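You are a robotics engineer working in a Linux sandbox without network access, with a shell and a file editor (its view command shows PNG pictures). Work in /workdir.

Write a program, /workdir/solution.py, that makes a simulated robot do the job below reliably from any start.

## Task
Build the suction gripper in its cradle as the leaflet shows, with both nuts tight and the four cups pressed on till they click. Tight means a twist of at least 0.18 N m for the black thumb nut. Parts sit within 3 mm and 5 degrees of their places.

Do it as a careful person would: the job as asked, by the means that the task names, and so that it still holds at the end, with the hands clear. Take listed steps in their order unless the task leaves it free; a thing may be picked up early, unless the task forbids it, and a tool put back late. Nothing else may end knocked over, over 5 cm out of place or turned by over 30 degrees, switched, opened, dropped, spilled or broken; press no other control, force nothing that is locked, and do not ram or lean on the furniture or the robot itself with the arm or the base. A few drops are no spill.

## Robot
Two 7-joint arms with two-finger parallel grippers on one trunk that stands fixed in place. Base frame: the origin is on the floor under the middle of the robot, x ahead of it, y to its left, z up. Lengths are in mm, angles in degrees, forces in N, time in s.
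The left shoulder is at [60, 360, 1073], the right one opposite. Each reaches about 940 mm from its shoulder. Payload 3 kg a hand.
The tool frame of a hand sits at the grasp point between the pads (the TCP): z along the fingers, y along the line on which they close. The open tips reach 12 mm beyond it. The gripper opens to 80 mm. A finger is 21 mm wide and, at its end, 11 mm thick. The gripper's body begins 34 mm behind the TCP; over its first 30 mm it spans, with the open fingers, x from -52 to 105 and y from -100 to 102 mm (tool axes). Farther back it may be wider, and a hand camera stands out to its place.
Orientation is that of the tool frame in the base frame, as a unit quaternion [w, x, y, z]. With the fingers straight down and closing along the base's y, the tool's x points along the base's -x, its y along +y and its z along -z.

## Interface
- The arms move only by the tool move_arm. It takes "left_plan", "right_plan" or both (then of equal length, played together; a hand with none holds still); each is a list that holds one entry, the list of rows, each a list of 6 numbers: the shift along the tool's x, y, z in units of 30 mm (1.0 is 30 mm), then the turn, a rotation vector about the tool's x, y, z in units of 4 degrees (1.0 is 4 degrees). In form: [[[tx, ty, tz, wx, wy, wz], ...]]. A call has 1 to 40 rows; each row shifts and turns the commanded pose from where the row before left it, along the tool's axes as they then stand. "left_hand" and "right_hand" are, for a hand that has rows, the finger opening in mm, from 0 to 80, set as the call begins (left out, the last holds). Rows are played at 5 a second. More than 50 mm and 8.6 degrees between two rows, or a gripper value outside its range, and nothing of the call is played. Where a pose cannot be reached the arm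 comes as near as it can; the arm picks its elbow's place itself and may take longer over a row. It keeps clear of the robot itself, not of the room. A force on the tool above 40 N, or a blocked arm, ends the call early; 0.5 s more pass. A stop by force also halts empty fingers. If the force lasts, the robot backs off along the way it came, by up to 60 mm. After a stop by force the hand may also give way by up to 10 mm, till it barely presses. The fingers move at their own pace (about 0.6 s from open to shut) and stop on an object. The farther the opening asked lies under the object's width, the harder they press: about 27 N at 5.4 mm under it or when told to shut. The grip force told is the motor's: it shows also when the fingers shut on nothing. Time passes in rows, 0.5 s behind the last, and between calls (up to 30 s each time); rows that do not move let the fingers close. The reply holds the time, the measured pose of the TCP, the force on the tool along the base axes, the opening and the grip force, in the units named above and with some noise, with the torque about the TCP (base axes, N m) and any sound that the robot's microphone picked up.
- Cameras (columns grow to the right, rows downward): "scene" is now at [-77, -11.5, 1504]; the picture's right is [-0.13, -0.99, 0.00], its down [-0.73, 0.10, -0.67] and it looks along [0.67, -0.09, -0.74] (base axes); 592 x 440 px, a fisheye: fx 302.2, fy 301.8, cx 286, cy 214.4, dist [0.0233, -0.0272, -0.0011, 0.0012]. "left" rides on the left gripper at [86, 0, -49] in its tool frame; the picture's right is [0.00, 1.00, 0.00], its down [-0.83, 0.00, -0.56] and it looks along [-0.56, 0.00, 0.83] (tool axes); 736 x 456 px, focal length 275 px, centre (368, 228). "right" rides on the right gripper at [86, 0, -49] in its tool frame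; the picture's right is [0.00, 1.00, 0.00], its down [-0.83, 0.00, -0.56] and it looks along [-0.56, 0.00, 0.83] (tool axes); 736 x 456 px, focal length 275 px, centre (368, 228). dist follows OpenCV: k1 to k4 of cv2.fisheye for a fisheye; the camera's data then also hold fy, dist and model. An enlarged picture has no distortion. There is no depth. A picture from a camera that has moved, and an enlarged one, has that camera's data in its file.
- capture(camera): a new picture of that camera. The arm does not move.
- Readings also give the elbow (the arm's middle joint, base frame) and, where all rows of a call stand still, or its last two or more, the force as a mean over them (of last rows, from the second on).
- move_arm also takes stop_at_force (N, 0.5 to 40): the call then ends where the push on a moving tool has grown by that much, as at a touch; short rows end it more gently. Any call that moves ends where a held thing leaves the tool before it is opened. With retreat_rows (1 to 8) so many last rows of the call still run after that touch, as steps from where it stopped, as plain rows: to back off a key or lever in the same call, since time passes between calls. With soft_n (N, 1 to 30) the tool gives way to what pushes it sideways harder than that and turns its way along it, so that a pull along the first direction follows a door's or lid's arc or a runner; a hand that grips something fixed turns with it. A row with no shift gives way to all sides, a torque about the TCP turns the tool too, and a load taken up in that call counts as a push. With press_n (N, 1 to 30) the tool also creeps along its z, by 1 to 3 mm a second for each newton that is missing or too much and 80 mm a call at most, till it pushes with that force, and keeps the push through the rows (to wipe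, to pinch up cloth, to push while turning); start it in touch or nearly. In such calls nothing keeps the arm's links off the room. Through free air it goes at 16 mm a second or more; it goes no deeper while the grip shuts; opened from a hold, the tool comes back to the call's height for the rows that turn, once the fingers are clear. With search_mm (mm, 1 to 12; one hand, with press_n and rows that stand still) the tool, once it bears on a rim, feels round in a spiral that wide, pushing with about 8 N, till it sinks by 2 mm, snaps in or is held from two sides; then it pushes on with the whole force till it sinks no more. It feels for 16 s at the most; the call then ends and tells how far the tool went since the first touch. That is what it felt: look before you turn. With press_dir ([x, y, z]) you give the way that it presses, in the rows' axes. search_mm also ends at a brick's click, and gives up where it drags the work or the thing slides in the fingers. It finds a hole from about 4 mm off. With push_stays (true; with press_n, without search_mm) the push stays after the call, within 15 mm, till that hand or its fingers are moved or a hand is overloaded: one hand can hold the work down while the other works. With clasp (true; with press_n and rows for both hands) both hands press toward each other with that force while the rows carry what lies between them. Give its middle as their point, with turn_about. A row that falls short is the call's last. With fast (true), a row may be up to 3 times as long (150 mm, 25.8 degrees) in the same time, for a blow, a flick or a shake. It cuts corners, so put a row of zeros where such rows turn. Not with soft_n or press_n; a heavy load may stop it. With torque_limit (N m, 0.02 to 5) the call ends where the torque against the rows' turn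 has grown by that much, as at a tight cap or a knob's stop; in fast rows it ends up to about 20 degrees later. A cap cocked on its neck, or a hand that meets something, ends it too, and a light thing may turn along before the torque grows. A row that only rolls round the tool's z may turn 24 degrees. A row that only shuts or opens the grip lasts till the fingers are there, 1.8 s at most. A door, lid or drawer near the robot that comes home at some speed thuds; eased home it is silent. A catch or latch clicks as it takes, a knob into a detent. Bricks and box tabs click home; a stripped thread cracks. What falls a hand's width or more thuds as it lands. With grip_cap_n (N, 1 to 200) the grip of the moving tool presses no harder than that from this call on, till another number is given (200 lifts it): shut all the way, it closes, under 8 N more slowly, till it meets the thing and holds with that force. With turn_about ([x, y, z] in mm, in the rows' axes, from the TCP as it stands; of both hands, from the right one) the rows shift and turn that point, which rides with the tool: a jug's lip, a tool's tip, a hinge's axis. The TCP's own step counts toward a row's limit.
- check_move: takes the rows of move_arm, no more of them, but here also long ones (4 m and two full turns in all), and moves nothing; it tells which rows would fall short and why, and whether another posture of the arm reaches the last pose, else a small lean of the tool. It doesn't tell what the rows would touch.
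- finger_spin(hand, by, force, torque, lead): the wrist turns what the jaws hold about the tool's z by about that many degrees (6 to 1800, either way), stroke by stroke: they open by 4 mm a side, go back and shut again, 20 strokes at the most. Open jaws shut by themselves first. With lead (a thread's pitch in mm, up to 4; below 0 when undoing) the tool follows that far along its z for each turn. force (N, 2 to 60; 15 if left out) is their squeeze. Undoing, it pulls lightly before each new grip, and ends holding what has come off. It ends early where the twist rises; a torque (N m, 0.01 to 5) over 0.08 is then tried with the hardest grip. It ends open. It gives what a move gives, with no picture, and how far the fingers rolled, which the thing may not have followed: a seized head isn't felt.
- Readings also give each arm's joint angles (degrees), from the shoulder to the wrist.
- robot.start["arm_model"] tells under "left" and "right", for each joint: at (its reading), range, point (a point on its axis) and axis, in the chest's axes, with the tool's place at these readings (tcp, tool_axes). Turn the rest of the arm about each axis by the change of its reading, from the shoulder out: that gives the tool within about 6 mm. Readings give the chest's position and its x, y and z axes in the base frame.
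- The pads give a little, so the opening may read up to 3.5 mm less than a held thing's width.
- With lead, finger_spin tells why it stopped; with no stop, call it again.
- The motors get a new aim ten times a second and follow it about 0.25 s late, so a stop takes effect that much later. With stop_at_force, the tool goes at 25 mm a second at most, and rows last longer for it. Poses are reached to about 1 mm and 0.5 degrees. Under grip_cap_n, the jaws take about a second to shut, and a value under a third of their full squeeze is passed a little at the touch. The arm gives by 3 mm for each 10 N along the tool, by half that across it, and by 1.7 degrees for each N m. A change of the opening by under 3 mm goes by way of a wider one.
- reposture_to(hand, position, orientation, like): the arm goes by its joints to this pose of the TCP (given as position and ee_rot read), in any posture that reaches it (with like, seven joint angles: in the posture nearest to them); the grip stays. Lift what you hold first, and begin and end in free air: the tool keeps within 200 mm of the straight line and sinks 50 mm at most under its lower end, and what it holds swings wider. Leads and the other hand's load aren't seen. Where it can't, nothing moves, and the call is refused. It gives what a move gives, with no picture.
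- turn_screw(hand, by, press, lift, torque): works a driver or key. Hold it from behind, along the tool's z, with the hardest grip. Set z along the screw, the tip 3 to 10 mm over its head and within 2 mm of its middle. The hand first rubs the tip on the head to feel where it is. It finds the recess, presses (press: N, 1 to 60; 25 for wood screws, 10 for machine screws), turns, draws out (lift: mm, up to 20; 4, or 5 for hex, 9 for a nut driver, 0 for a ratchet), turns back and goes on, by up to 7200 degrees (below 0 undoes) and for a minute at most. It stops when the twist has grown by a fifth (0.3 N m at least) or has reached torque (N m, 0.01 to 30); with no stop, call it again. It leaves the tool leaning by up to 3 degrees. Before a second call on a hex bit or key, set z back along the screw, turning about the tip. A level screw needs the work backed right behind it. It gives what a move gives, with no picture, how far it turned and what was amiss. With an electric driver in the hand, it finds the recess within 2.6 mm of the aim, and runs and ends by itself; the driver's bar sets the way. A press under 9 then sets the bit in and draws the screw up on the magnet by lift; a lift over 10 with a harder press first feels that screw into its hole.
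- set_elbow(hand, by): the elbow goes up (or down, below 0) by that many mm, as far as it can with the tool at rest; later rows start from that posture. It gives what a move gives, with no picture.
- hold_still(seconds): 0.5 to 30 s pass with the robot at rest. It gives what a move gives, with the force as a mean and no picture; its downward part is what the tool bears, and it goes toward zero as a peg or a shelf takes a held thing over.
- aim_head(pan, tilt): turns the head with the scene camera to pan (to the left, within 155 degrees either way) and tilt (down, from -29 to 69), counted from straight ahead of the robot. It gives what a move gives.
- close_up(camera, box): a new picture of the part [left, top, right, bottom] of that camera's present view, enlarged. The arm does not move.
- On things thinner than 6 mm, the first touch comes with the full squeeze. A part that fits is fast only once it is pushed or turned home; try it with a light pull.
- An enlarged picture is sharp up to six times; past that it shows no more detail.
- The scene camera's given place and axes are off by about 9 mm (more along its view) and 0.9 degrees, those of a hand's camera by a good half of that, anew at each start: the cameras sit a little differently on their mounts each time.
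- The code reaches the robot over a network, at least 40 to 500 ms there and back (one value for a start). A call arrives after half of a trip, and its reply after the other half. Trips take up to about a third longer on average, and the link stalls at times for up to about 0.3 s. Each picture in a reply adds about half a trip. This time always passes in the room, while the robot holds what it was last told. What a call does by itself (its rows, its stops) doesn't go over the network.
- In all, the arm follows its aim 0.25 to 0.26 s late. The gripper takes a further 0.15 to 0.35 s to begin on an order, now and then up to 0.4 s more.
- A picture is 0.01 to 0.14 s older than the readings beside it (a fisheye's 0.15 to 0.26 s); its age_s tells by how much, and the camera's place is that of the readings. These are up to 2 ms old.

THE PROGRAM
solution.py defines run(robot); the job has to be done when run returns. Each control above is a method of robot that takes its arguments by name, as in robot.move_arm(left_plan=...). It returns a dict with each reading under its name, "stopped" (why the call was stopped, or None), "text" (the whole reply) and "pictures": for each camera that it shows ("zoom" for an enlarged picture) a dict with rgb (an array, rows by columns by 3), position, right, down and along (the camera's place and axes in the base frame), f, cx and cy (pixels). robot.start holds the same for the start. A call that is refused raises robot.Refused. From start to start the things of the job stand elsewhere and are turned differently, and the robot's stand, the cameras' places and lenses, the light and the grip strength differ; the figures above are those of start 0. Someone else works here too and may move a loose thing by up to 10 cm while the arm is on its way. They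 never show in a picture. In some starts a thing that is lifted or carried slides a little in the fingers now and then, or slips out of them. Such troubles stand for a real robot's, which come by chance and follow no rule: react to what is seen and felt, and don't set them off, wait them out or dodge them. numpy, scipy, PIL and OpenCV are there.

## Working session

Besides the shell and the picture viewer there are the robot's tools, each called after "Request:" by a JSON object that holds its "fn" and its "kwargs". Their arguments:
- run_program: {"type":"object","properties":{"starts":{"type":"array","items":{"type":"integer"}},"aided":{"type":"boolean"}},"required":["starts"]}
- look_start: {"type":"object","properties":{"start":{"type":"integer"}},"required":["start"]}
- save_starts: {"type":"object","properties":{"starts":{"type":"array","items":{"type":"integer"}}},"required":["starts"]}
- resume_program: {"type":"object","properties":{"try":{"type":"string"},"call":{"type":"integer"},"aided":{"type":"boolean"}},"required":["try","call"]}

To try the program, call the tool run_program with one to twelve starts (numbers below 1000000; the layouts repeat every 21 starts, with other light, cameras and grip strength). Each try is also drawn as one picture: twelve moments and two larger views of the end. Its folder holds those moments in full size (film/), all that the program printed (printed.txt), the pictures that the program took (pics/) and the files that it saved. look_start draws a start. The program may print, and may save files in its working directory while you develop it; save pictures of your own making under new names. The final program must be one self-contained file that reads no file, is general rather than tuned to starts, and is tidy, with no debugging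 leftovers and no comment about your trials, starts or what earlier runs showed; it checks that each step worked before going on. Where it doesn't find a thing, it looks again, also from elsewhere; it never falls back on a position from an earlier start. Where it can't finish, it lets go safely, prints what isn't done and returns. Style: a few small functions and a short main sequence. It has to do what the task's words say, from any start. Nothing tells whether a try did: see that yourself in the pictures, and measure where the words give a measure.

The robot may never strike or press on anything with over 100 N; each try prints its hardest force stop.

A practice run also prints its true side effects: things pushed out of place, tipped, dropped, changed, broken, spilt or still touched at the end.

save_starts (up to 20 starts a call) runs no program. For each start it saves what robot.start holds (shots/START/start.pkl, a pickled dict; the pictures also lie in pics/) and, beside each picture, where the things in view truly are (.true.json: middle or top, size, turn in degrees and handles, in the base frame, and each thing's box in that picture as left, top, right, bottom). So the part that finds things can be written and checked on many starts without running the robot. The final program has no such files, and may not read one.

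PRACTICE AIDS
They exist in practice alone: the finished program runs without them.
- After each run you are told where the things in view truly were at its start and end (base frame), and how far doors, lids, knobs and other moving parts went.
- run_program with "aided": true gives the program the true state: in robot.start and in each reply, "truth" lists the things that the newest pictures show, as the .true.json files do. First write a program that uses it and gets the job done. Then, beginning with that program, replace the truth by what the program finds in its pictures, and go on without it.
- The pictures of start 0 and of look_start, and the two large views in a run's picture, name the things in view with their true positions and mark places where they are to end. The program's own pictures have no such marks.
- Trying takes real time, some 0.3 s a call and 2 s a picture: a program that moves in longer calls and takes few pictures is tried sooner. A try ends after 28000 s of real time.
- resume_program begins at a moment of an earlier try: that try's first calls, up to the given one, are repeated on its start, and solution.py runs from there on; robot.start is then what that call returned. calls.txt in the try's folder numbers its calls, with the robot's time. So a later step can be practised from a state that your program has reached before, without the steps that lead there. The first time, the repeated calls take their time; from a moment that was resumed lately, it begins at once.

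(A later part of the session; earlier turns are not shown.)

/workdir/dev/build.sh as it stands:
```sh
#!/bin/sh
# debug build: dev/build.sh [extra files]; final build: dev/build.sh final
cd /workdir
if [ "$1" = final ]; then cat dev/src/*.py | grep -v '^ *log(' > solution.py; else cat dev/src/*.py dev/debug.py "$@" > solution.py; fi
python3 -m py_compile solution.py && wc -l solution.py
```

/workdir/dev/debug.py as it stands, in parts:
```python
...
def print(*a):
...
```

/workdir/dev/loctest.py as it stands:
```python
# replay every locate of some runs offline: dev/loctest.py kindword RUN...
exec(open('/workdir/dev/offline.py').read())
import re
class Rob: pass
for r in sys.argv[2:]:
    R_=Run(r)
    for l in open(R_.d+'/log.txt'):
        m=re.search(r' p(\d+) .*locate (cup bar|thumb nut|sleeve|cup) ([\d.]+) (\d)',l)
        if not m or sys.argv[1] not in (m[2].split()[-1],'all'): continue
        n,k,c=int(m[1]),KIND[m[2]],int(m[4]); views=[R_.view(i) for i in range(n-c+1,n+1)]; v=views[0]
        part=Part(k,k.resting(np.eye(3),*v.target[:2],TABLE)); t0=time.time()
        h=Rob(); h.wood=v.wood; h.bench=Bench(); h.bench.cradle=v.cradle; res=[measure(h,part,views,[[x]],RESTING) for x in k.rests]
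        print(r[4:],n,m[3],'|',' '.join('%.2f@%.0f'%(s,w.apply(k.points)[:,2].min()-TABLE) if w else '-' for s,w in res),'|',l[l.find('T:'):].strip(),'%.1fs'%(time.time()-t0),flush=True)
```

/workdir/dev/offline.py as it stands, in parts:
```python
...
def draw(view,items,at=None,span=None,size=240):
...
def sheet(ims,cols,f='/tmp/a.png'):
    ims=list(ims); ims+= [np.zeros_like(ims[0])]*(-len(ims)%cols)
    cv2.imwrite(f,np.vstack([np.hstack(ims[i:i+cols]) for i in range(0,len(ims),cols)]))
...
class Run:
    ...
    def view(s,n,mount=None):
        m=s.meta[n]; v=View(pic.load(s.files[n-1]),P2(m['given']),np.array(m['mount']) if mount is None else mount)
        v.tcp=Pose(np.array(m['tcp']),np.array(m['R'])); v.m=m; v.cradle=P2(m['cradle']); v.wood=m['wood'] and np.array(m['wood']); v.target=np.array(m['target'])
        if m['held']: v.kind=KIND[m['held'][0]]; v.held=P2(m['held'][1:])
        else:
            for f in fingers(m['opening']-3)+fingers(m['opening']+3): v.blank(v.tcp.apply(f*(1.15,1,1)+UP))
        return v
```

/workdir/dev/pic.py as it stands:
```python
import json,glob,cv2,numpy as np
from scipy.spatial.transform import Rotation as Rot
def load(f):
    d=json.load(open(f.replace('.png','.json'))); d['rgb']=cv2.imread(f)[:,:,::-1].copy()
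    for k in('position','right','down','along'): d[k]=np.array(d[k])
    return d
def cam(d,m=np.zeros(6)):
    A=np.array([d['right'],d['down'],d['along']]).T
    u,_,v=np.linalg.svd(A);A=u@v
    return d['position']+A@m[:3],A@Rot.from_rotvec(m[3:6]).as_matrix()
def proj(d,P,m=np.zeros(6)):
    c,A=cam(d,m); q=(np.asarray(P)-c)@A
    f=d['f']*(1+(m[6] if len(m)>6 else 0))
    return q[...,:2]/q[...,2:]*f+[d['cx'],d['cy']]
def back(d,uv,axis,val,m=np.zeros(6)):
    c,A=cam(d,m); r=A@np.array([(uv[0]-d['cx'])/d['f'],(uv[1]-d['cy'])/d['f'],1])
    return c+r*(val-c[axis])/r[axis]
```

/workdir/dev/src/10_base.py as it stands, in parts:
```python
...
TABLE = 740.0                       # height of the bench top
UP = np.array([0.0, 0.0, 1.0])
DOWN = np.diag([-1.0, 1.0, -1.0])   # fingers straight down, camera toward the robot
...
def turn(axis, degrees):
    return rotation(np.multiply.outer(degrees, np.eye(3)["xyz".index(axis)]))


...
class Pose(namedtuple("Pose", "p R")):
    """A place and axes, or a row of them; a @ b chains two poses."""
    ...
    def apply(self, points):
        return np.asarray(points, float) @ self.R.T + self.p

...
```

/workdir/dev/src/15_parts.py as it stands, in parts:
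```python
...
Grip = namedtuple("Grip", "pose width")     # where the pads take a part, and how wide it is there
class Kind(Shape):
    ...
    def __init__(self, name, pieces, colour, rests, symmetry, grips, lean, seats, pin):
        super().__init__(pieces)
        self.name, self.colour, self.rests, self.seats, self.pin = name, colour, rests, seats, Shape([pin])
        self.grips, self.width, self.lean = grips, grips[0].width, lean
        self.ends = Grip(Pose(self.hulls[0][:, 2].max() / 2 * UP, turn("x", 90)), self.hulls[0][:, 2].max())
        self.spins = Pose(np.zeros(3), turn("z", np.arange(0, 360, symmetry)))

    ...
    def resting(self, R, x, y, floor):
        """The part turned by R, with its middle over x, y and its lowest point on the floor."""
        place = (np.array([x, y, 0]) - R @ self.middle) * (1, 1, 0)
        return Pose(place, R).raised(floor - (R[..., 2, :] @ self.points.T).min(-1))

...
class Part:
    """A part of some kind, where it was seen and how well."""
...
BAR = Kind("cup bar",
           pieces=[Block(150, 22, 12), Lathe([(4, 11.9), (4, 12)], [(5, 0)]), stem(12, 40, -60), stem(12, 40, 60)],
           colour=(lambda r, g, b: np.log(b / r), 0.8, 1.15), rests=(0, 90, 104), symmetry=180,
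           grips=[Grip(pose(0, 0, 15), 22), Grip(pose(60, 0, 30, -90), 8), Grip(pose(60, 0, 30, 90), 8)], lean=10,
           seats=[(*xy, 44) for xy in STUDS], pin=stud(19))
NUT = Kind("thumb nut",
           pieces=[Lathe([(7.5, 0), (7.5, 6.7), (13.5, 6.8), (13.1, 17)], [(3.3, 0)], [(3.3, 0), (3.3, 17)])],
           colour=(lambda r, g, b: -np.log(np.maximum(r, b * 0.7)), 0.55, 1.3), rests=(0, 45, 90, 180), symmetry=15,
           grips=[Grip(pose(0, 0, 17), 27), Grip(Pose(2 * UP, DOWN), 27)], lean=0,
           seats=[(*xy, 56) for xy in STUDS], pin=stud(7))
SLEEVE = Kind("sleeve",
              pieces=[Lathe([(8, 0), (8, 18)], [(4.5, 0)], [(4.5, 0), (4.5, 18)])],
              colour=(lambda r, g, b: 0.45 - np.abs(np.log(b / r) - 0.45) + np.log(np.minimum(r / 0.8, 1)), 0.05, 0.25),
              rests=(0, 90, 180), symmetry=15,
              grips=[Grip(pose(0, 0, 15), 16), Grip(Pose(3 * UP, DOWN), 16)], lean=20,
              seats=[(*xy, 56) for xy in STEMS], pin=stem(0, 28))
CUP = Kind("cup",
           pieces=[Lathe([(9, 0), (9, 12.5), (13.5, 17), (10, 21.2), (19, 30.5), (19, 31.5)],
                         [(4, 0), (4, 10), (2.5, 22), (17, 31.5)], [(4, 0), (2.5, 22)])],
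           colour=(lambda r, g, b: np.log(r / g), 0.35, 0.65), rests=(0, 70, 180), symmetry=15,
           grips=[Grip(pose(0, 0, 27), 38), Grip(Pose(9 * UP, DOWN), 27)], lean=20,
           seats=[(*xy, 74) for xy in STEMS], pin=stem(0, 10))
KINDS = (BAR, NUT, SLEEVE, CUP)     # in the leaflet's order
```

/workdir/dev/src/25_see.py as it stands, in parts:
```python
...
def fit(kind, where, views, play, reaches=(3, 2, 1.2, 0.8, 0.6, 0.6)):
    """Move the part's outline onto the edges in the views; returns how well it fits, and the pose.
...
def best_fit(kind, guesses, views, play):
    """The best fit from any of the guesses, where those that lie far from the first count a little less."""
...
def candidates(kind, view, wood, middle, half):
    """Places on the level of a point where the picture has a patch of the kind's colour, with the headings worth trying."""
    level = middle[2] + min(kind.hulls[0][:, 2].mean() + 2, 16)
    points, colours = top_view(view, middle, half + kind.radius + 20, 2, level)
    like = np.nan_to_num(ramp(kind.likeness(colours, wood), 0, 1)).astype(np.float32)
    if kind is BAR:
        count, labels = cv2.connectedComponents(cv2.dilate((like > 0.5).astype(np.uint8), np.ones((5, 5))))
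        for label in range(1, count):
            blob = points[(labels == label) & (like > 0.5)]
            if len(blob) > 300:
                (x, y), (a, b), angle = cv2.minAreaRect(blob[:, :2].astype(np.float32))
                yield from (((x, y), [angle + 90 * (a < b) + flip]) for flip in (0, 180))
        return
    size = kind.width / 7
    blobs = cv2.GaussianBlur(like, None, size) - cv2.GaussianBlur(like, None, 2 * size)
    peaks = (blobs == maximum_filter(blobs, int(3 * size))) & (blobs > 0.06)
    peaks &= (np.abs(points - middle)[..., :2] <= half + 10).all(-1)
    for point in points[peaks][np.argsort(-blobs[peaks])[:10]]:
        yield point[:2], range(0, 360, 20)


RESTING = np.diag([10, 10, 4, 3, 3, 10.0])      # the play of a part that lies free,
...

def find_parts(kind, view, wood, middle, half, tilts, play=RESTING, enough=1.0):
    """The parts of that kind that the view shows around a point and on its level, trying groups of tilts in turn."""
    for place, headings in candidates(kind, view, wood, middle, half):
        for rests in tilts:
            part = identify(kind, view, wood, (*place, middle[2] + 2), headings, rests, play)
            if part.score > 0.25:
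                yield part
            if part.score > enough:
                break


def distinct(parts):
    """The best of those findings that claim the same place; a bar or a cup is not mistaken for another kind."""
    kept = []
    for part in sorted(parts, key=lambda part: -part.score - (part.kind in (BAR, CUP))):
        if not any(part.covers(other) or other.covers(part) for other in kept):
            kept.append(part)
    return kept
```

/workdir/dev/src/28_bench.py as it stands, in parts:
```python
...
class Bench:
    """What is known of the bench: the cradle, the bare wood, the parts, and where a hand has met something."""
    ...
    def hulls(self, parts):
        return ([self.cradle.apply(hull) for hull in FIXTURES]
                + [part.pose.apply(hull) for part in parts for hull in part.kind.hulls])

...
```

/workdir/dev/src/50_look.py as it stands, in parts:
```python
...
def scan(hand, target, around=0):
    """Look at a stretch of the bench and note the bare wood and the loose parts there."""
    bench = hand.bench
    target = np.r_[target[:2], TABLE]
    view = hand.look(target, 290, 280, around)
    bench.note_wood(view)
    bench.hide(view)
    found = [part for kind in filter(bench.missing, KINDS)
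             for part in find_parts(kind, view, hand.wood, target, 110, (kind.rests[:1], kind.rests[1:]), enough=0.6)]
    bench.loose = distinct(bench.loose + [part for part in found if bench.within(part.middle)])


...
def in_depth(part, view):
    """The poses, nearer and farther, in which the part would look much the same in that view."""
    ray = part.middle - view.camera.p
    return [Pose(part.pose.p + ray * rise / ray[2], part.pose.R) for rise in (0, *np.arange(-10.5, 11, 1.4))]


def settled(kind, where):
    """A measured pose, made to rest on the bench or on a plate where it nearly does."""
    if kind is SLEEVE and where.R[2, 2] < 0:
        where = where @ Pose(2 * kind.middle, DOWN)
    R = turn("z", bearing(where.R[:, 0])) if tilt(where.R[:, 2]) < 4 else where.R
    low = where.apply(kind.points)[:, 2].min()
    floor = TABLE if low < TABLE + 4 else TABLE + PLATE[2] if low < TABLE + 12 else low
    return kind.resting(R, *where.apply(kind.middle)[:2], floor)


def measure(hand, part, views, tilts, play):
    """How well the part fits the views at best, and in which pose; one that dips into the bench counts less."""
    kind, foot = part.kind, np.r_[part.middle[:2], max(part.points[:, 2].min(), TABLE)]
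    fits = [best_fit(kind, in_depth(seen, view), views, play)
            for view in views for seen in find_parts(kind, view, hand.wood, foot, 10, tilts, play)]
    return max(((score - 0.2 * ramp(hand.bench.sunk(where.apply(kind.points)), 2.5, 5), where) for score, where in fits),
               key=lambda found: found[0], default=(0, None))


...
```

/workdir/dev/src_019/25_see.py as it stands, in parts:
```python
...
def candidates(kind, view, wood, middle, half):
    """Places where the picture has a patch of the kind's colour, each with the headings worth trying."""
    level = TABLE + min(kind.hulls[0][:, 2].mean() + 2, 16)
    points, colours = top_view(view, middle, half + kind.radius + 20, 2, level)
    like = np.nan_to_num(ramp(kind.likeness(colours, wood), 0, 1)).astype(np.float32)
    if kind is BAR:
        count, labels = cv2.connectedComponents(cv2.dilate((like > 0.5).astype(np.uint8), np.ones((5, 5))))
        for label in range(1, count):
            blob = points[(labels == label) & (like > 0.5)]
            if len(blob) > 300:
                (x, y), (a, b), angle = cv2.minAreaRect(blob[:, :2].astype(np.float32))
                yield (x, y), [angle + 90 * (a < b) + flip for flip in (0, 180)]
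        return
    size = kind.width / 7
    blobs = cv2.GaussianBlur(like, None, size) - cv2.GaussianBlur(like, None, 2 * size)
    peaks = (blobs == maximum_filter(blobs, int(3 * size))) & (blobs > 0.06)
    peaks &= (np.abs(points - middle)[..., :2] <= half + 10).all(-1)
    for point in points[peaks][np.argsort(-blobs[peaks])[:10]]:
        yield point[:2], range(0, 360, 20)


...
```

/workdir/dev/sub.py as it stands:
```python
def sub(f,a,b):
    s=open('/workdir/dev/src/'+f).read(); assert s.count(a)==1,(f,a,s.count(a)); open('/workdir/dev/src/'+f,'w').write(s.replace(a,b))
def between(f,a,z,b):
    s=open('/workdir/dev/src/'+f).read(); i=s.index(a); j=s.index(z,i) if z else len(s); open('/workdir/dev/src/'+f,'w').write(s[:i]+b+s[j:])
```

```bash
cd /workdir; python3 - <<'E'
import sys; sys.path.insert(0,'dev')
from sub import sub
sub('15_parts.py','''KINDS = (BAR, NUT, SLEEVE, CUP)     # in the leaflet's order
''','''KINDS = (BAR, NUT, SLEEVE, CUP)     # in the leaflet's order
VIVID = (BAR, CUP)                  # nothing else on the bench has their colours
''')
sub('25_see.py','''tilts, play=RESTING, enough=1.0):''','''tilts, play=RESTING, least=0.25, enough=1.0):''')
sub('25_see.py','''            if part.score > 0.25:
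''','''            if part.score >= least:
''')
sub('25_see.py','''key=lambda part: -part.score - (part.kind in (BAR, CUP))):''','''key=lambda part: (part.score < Part.MEASURED, part.kind not in VIVID, -part.score)):''')
sub('50_look.py','''             for part in find_parts(kind, view, hand.wood, target, 110, (kind.rests[:1], kind.rests[1:]), enough=0.6)]''',
'''             for part in find_parts(kind, view, hand.wood, target, 110, (kind.rests[:1], kind.rests[1:]),
                                    least=0 if kind in VIVID else 0.25, enough=0.6)]''')
E
export OMP_NUM_THREADS=1; (python3 dev/surveytest.py 023_start56 023_start57 023_start58 023_start59 023_start60 023_start61 > /tmp/s1.txt &  python3 dev/surveytest.py 023_start62 023_start63 023_start64 023_start65 023_start66 023_start67 > /tmp/s2.txt; wait); cat /tmp/s1.txt /tmp/s2.txt; python3 dev/loctest.py bar 023_start66
```

```text
start56 12 30s b77 b83 c77 c83 c85 c90 n79 n81 s57 s62 s72 s77 
      
start57 12 39s b75 b83 c82 c83 c84 c84 n77 n80 s51 s55 s74 s82 
      FALSE nut [ 66 104  14] t47 0.31; FALSE eve [-95 174  10] t90 0.27
start58 12 43s b67 b74 c78 c80 c81 c83 n76 n78 s39 s45 s53 s54 
      FALSE nut [ 66 107  15] t91 0.33; FALSE eve [ 14 394  10] t90 0.30; FALSE eve [  18 -331   10] t90 0.30
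start59 12 39s b81 b82 c82 c84 c85 c93 n72 n78 s47 s65 s68 s70 
      FALSE eve [-35 343  10] t89 0.45; FALSE nut [ 67 101  13] t46 0.29; FALSE eve [ -77 -212   10] t89 0.27; FALSE nut [67 43 13] t46 0.25
start60 12 30s b59 b72 c76 c77 c79 c81 n58 n79 s63 s69 s73 s78 
      FALSE cup [ 253 -171   18] t0 0.03; FALSE nut [ 67 101  13] t46 0.29
start61 12 26s b53 b73 c61 c73 c74 c74 n66 n77 s73 s76 s78 s81 
      FALSE nut [ 68 101  14] t47 0.31
start62 12 26s b72 b82 c72 c78 c78 c82 n79 n80 s52 s54 s62 s76 
      FALSE eve [ 39 300  10] t90 0.45; FALSE eve [116 301  10] t90 0.28
start63 12 44s b56 b74 c66 c75 c77 c79 n63 n80 s46 s52 s53 s63 
      FALSE eve [ 38 300  11] t89 0.41; FALSE eve [116 301  11] t89 0.29
start64 12 34s b72 b76 c82 c84 c84 c84 n80 n81 s58 s62 s76 s84 
      FALSE nut [ 67 102  13] t46 0.32; FALSE eve [ -6 238  10] t90 0.26; FALSE nut [67 48 13] t46 0.25
start65 12 33s b73 b75 c80 c81 c84 c84 n80 n81 s61 s66 s66 s67 
      FALSE eve [ 35 301  10] t89 0.28; FALSE eve [ 67 300  10] t90 0.28; FALSE eve [ 92 300  10] t90 0.27
start66 12 38s b52 b62 c46 c63 c73 c77 n60 n82 s46 s61 s68 s74 
      FALSE nut [ 68 103  14] t48 0.32
start67 12 27s b62 b77 c48 c76 c81 c85 n63 n78 s52 s52 s70 s78 
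      
start66 37 0.63 | 0.63@-1 0.38@-2 0.38@6 | T:bar 674,-163,760 t0 13.8s
start66 47 0.73 | 0.73@-1 0.39@0 0.48@-1 | T:bar 885,334,760 t0 8.1s
start66 61 0.70 | 0.71@0 0.37@4 0.42@-0 | T:bar 781,400,760 t0 8.2s
start66 85 0.64 | 0.29@6 0.64@7 0.53@7 | T:bar 741,286,759 t90 18.3s
start66 91 0.62 | 0.27@6 0.62@8 0.41@8 | T:bar 741,286,759 t90 22.2s
start66 96 0.78 | 0.19@4 0.64@8 0.47@8 | T:bar 741,286,759 t90 10.8s
start66 99 0.77 | 0.77@-1 0.41@5 0.42@5 | T:bar 661,422,760 t0 9.9s
```

```bash
cd /workdir; python3 - <<'E'
import sys; sys.path.insert(0,'dev')
from sub import sub
sub('50_look.py','''    return max(((score - 0.2''','''    fits += [fit(kind, where, views, play) for _, where in fits]
    return max(((score - 0.2''')
E
export OMP_NUM_THREADS=1; python3 dev/loctest.py bar 023_start66 023_start67 023_start58 > /tmp/s1.txt & python3 dev/loctest.py bar 021_start* 2>&1 | tail -1; ls runs | grep 021; wait; cat /tmp/s1.txt
```

```text
FileNotFoundError: [Errno 2] No such file or directory: '/workdir/runs/021_start*/views.jsonl'
021_start10
021_start13
021_start15
021_start16
021_start19
021_start2
021_start3
021_start5
start66 37 0.63 | 0.63@-1 0.38@-2 0.38@6 | T:bar 674,-163,760 t0 20.4s
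start66 47 0.73 | 0.73@-1 0.39@0 0.49@-1 | T:bar 885,334,760 t0 9.9s
start66 61 0.70 | 0.71@0 0.37@4 0.42@-0 | T:bar 781,400,760 t0 9.1s
start66 85 0.64 | 0.29@6 0.64@7 0.53@7 | T:bar 741,286,759 t90 21.7s
start66 91 0.62 | 0.27@6 0.62@8 0.54@7 | T:bar 741,286,759 t90 21.7s
start66 96 0.78 | 0.19@4 0.77@8 0.49@8 | T:bar 741,286,759 t90 9.8s
start66 99 0.77 | 0.77@-1 0.41@5 0.43@5 | T:bar 661,422,760 t0 9.5s
start67 34 0.74 | 0.74@-2 0.39@10 0.38@10 | T:bar 647,-177,760 t0 8.8s
start67 46 0.79 | 0.80@0 0.31@2 0.47@-0 | T:bar 645,264,760 t0 9.2s
start67 69 0.65 | 0.65@-1 0.35@-2 0.33@1 | T:bar 608,-221,760 t0 15.1s
start58 41 0.63 | 0.63@-2 0.32@-0 0.33@-0 | T:bar 616,13,760 t0 16.5s
start58 49 0.66 | 0.67@-2 0.40@4 0.44@4 | T:bar 705,480,760 t0 8.1s
```

```bash
cd /workdir; cat > /tmp/v.py <<'E'
exec(open('/workdir/dev/offline.py').read())
r=Run('023_start66')
class Rob: pass
def go(ns):
    views=[r.view(n) for n in ns]; v=views[0]
    h=Rob(); h.wood=v.wood; h.bench=Bench(); h.bench.cradle=v.cradle
    part=Part(BAR,BAR.resting(np.eye(3),*v.target[:2],TABLE))
    return views,measure(h,part,views,[[90]],RESTING),part,h
_,(s,good),_,_=go((95,96))
views,(s2,bad),part,h=go((83,84,85))
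print(s,good.apply(BAR.middle),s2,bad.apply(BAR.middle))
s3,w=fit(BAR,good,views,RESTING); print(s3,w.apply(BAR.middle))
foot=np.r_[part.middle[:2],TABLE]
for v in views:
    for seen in find_parts(BAR,v,h.wood,foot,10,[[90]]):
        s,w2=best_fit(BAR,in_depth(seen,v),views,RESTING); s4,w4=fit(BAR,w2,views,RESTING)
        print(round(seen.score,2),seen.middle,round(s,2),w2.apply(BAR.middle),round(s4,2),w4.apply(BAR.middle))
sheet([draw(v,[(BAR,x,'')],np.array([741,286,759.]),220,480) for x in (w,) for v in views],3)
E
OMP_NUM_THREADS=1 python3 /tmp/v.py
```

```text
0.7738007833146135 [741.42 286.47 758.67] 0.639268166327404 [757.59 263.17 758.7 ]
0.6905654521871183 [741.71 286.3  758.44]
0.59 [759.68 263.48 757.04] 0.64 [757.59 263.17 758.7 ] 0.64 [757.27 262.78 758.5 ]
0.54 [748.36 289.51 756.28] 0.58 [746.03 288.91 757.75] 0.59 [745.53 288.7  757.99]
0.44 [746.19 271.77 753.  ] 0.41 [749.56 273.63 757.57] 0.41 [749.57 273.64 757.54]
0.48 [743.86 273.15 752.94] 0.43 [747.9  276.05 758.07] 0.43 [747.9  276.07 758.02]
0.6 [758.39 262.79 757.45] 0.63 [757.8  263.17 758.51] 0.64 [757.27 262.78 758.5 ]
0.5 [737.81 278.17 752.74] 0.58 [736.78 282.87 758.47] 0.59 [736.83 282.86 758.41]
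```

View /tmp/a.png

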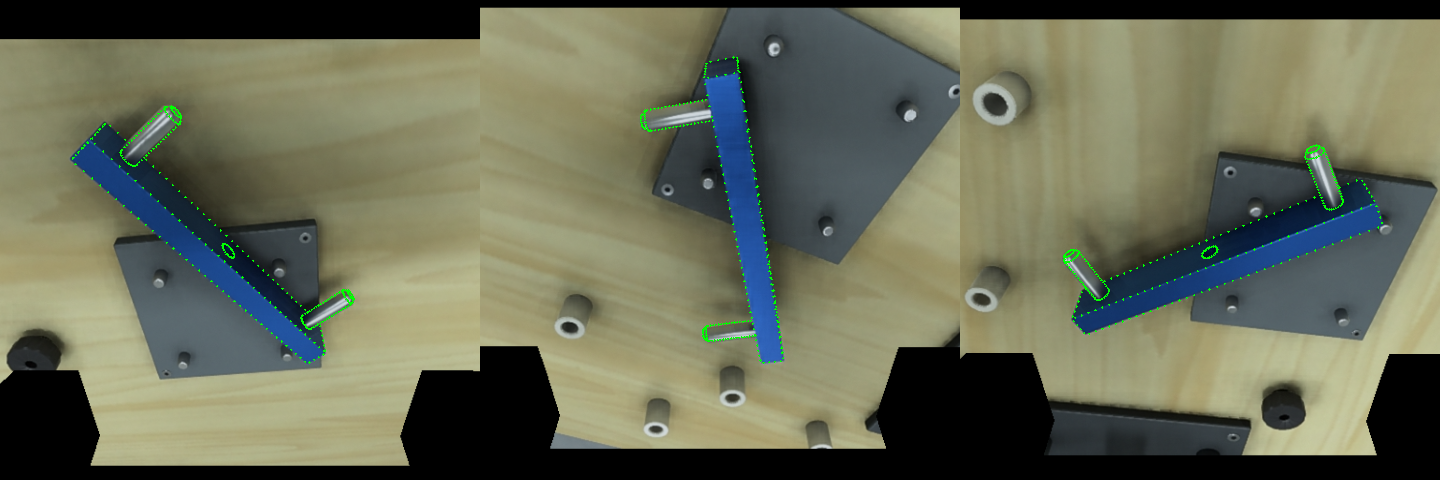

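```bash
cd /workdir; python3 - <<'E'
import sys; sys.path.insert(0,'dev')
from sub import sub
sub('25_see.py','''                yield from (((x, y), [angle + 90 * (a < b) + flip]) for flip in (0, 180))
''','''                yield (x, y), [angle + 90 * (a < b) + flip for flip in (0, 180)]
''')
sub('50_look.py','''    fits += [fit(kind, where, views, play) for _, where in fits]
''','''    fits += [fit(kind, twin, views, play) for _, where in fits for twin in (where, where @ kind.over)]
''')
sub('50_look.py','''        where = where @ Pose(2 * kind.middle, DOWN)''','''        where = where @ kind.over''')
sub('15_parts.py','''        self.ends = Grip(Pose(self.hulls[0][:, 2].max() / 2 * UP, turn("x", 90)), self.hulls[0][:, 2].max())
''','''        body = self.hulls[0][:, 2].max()
        self.ends = Grip(Pose(body / 2 * UP, turn("x", 90)), body)
        self.over = Pose(body * UP, DOWN)       # turns its body upside down in its place
''')
E
export OMP_NUM_THREADS=1; python3 dev/loctest.py all 023_start66 > /tmp/s1.txt & python3 dev/loctest.py nut 021_start10 021_start13 021_start15 021_start16 021_start19 021_start2 021_start3 021_start5 > /tmp/s2.txt;  wait; cat /tmp/s1.txt /tmp/s2.txt
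```

```text
start66 30 0.83 | 0.82@-1 0.48@-2 0.43@-1 0.62@0 | T:nut 620,-255,748 t0 3.2s
start66 32 0.81 | 0.81@-0 0.36@5 - | T:cup 549,-228,756 t0 2.0s
start66 34 0.80 | 0.80@-1 - - | T:cup 903,-218,756 t0 1.2s
start66 37 0.63 | 0.63@-1 0.38@-2 0.30@2 | T:bar 674,-163,760 t0 10.4s
start66 39 0.73 | 0.75@-0 0.40@10 - | T:cup 560,-18,756 t0 2.4s
start66 41 0.83 | 0.83@-0 0.41@2 0.83@-0 | T:eve 609,152,749 t0 1.8s
start66 43 0.84 | 0.84@-0 0.49@-1 0.40@-0 0.59@2 | T:nut 813,156,748 t0 3.5s
start66 45 0.82 | 0.82@-1 0.40@2 0.81@-1 | T:eve 587,262,749 t0 2.7s
start66 47 0.73 | 0.73@-1 0.39@0 0.49@-1 | T:bar 885,334,760 t0 5.6s
start66 49 0.83 | 0.83@-1 0.39@-3 0.83@-1 | T:eve 655,335,749 t0 3.5s
start66 51 0.78 | 0.78@8 - - | T:cup 729,-280,764 t0 1.5s
start66 53 0.80 | 0.38@1 0.80@-1 0.38@1 | T:eve 605,93,747 t90 1.5s
start66 58 0.70 | - - 0.71@-1 | T:cup 892,-251,756 t180 1.5s
start66 61 0.70 | 0.70@0 0.26@-10 0.42@-0 | T:bar 781,400,760 t0 5.2s
start66 69 0.83 | 0.38@-2 0.83@-1 0.38@-2 | T:eve 570,92,747 t90 1.8s
start66 72 0.88 | - 0.88@-1 - | T:eve 659,208,747 t90 0.9s
start66 75 0.80 | 0.80@-1 0.39@1 0.80@-1 | T:eve 637,231,749 t0 1.9s
start66 85 0.64 | 0.21@-39 0.69@7 0.67@7 | T:bar 741,286,759 t90 10.8s
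start66 91 0.62 | 0.11@-28 0.70@8 0.56@7 | T:bar 741,286,759 t90 10.5s
start66 96 0.78 | 0.21@-24 0.77@8 0.47@7 | T:bar 741,286,759 t90 4.8s
start66 99 0.77 | 0.77@-0 0.41@5 0.43@5 | T:bar 661,422,760 t0 4.7s
start10 40 0.85 | 0.85@-1 0.53@-3 0.43@-2 0.55@5 | T:nut 557,-38,748 t0 3.3s
start10 52 0.84 | 0.84@0 0.51@-1 0.42@-1 0.52@6 | T:nut 760,394,748 t0 3.9s
start10 110 0.84 | 0.84@0 0.49@-0 0.43@-0 0.53@6 | T:nut 759,387,748 t0 3.3s
start13 40 0.83 | 0.83@-0 0.51@-3 0.44@-2 0.53@6 | T:nut 579,-103,748 t0 3.2s
start13 48 0.88 | 0.88@-0 0.53@-2 0.47@-1 0.57@6 | T:nut 675,220,748 t0 3.4s
start13 117 0.83 | 0.83@-0 0.50@-2 0.45@-1 0.51@5 | T:nut 587,-103,748 t0 3.2s
start15 30 0.79 | 0.79@-0 0.50@-2 0.43@-2 0.52@6 | T:nut 775,-417,748 t0 3.2s
start15 42 0.80 | 0.80@-1 0.48@-2 0.41@-1 0.70@-0 | T:nut 814,149,748 t0 3.2s
start16 36 0.85 | 0.86@-0 0.50@-2 0.44@-1 0.85@-0 | T:nut 574,-75,748 t0 3.5s
start16 44 0.81 | 0.81@-0 0.52@-1 0.44@-2 0.52@6 | T:nut 718,289,748 t0 3.9s
start16 91 0.78 | 0.78@-0 0.53@-2 0.44@-2 0.56@6 | T:nut 611,89,748 t0 3.6s
start16 100 0.78 | 0.78@-0 0.50@-2 0.50@-2 0.57@6 | T:nut 629,83,748 t0 3.5s
start19 32 0.82 | 0.82@-0 0.47@-3 0.42@-1 0.61@1 | T:nut 584,-222,748 t0 3.8s
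start19 42 0.82 | 0.82@-0 0.48@-1 0.45@-1 0.54@6 | T:nut 651,248,748 t0 3.4s
start19 99 0.72 | 0.52@-6 0.49@3 0.46@-0 0.66@-0 | T:nut 706,238,748 t180 3.8s
start19 108 0.72 | 0.52@-6 0.50@1 0.47@1 0.69@0 | T:nut 686,256,748 t180 4.5s
start19 117 0.74 | 0.54@-6 0.51@-0 0.47@-2 0.69@-0 | T:nut 690,248,748 t180 3.6s
start19 126 0.83 | 0.83@0 0.54@-1 0.49@-0 0.83@-0 | T:nut 705,217,748 t0 3.6s
start19 129 0.81 | 0.81@-0 0.55@-1 0.47@-1 0.55@6 | T:nut 661,255,748 t0 3.3s
start2 30 0.77 | 0.77@-0 0.49@-2 0.44@-1 0.53@6 | T:nut 718,-465,748 t0 3.6s
start2 44 0.83 | 0.83@0 0.49@-2 0.43@-2 0.57@2 | T:nut 620,87,748 t0 3.5s
start2 104 0.80 | 0.80@0 0.48@-2 0.43@-2 0.54@6 | T:nut 680,183,748 t0 3.5s
start3 32 0.82 | 0.82@-0 0.50@-2 0.44@-1 0.50@7 | T:nut 620,-256,748 t0 2.8s
start3 44 0.83 | 0.83@-1 0.48@-1 0.40@-2 0.82@-1 | T:nut 813,156,748 t0 3.1s
start5 30 0.84 | 0.84@-1 0.53@-3 0.47@-1 0.56@6 | T:nut 691,-437,748 t0 3.3s
start5 52 0.83 | 0.83@-1 0.48@-3 0.41@-1 0.48@6 | T:nut 639,345,748 t0 3.5s
start5 106 0.81 | 0.81@-0 0.54@-2 0.47@-2 0.56@5 | T:nut 734,-181,748 t0 4.0s
```

```bash
cd /workdir
dev/build.sh
```

```text
1488 solution.py
```

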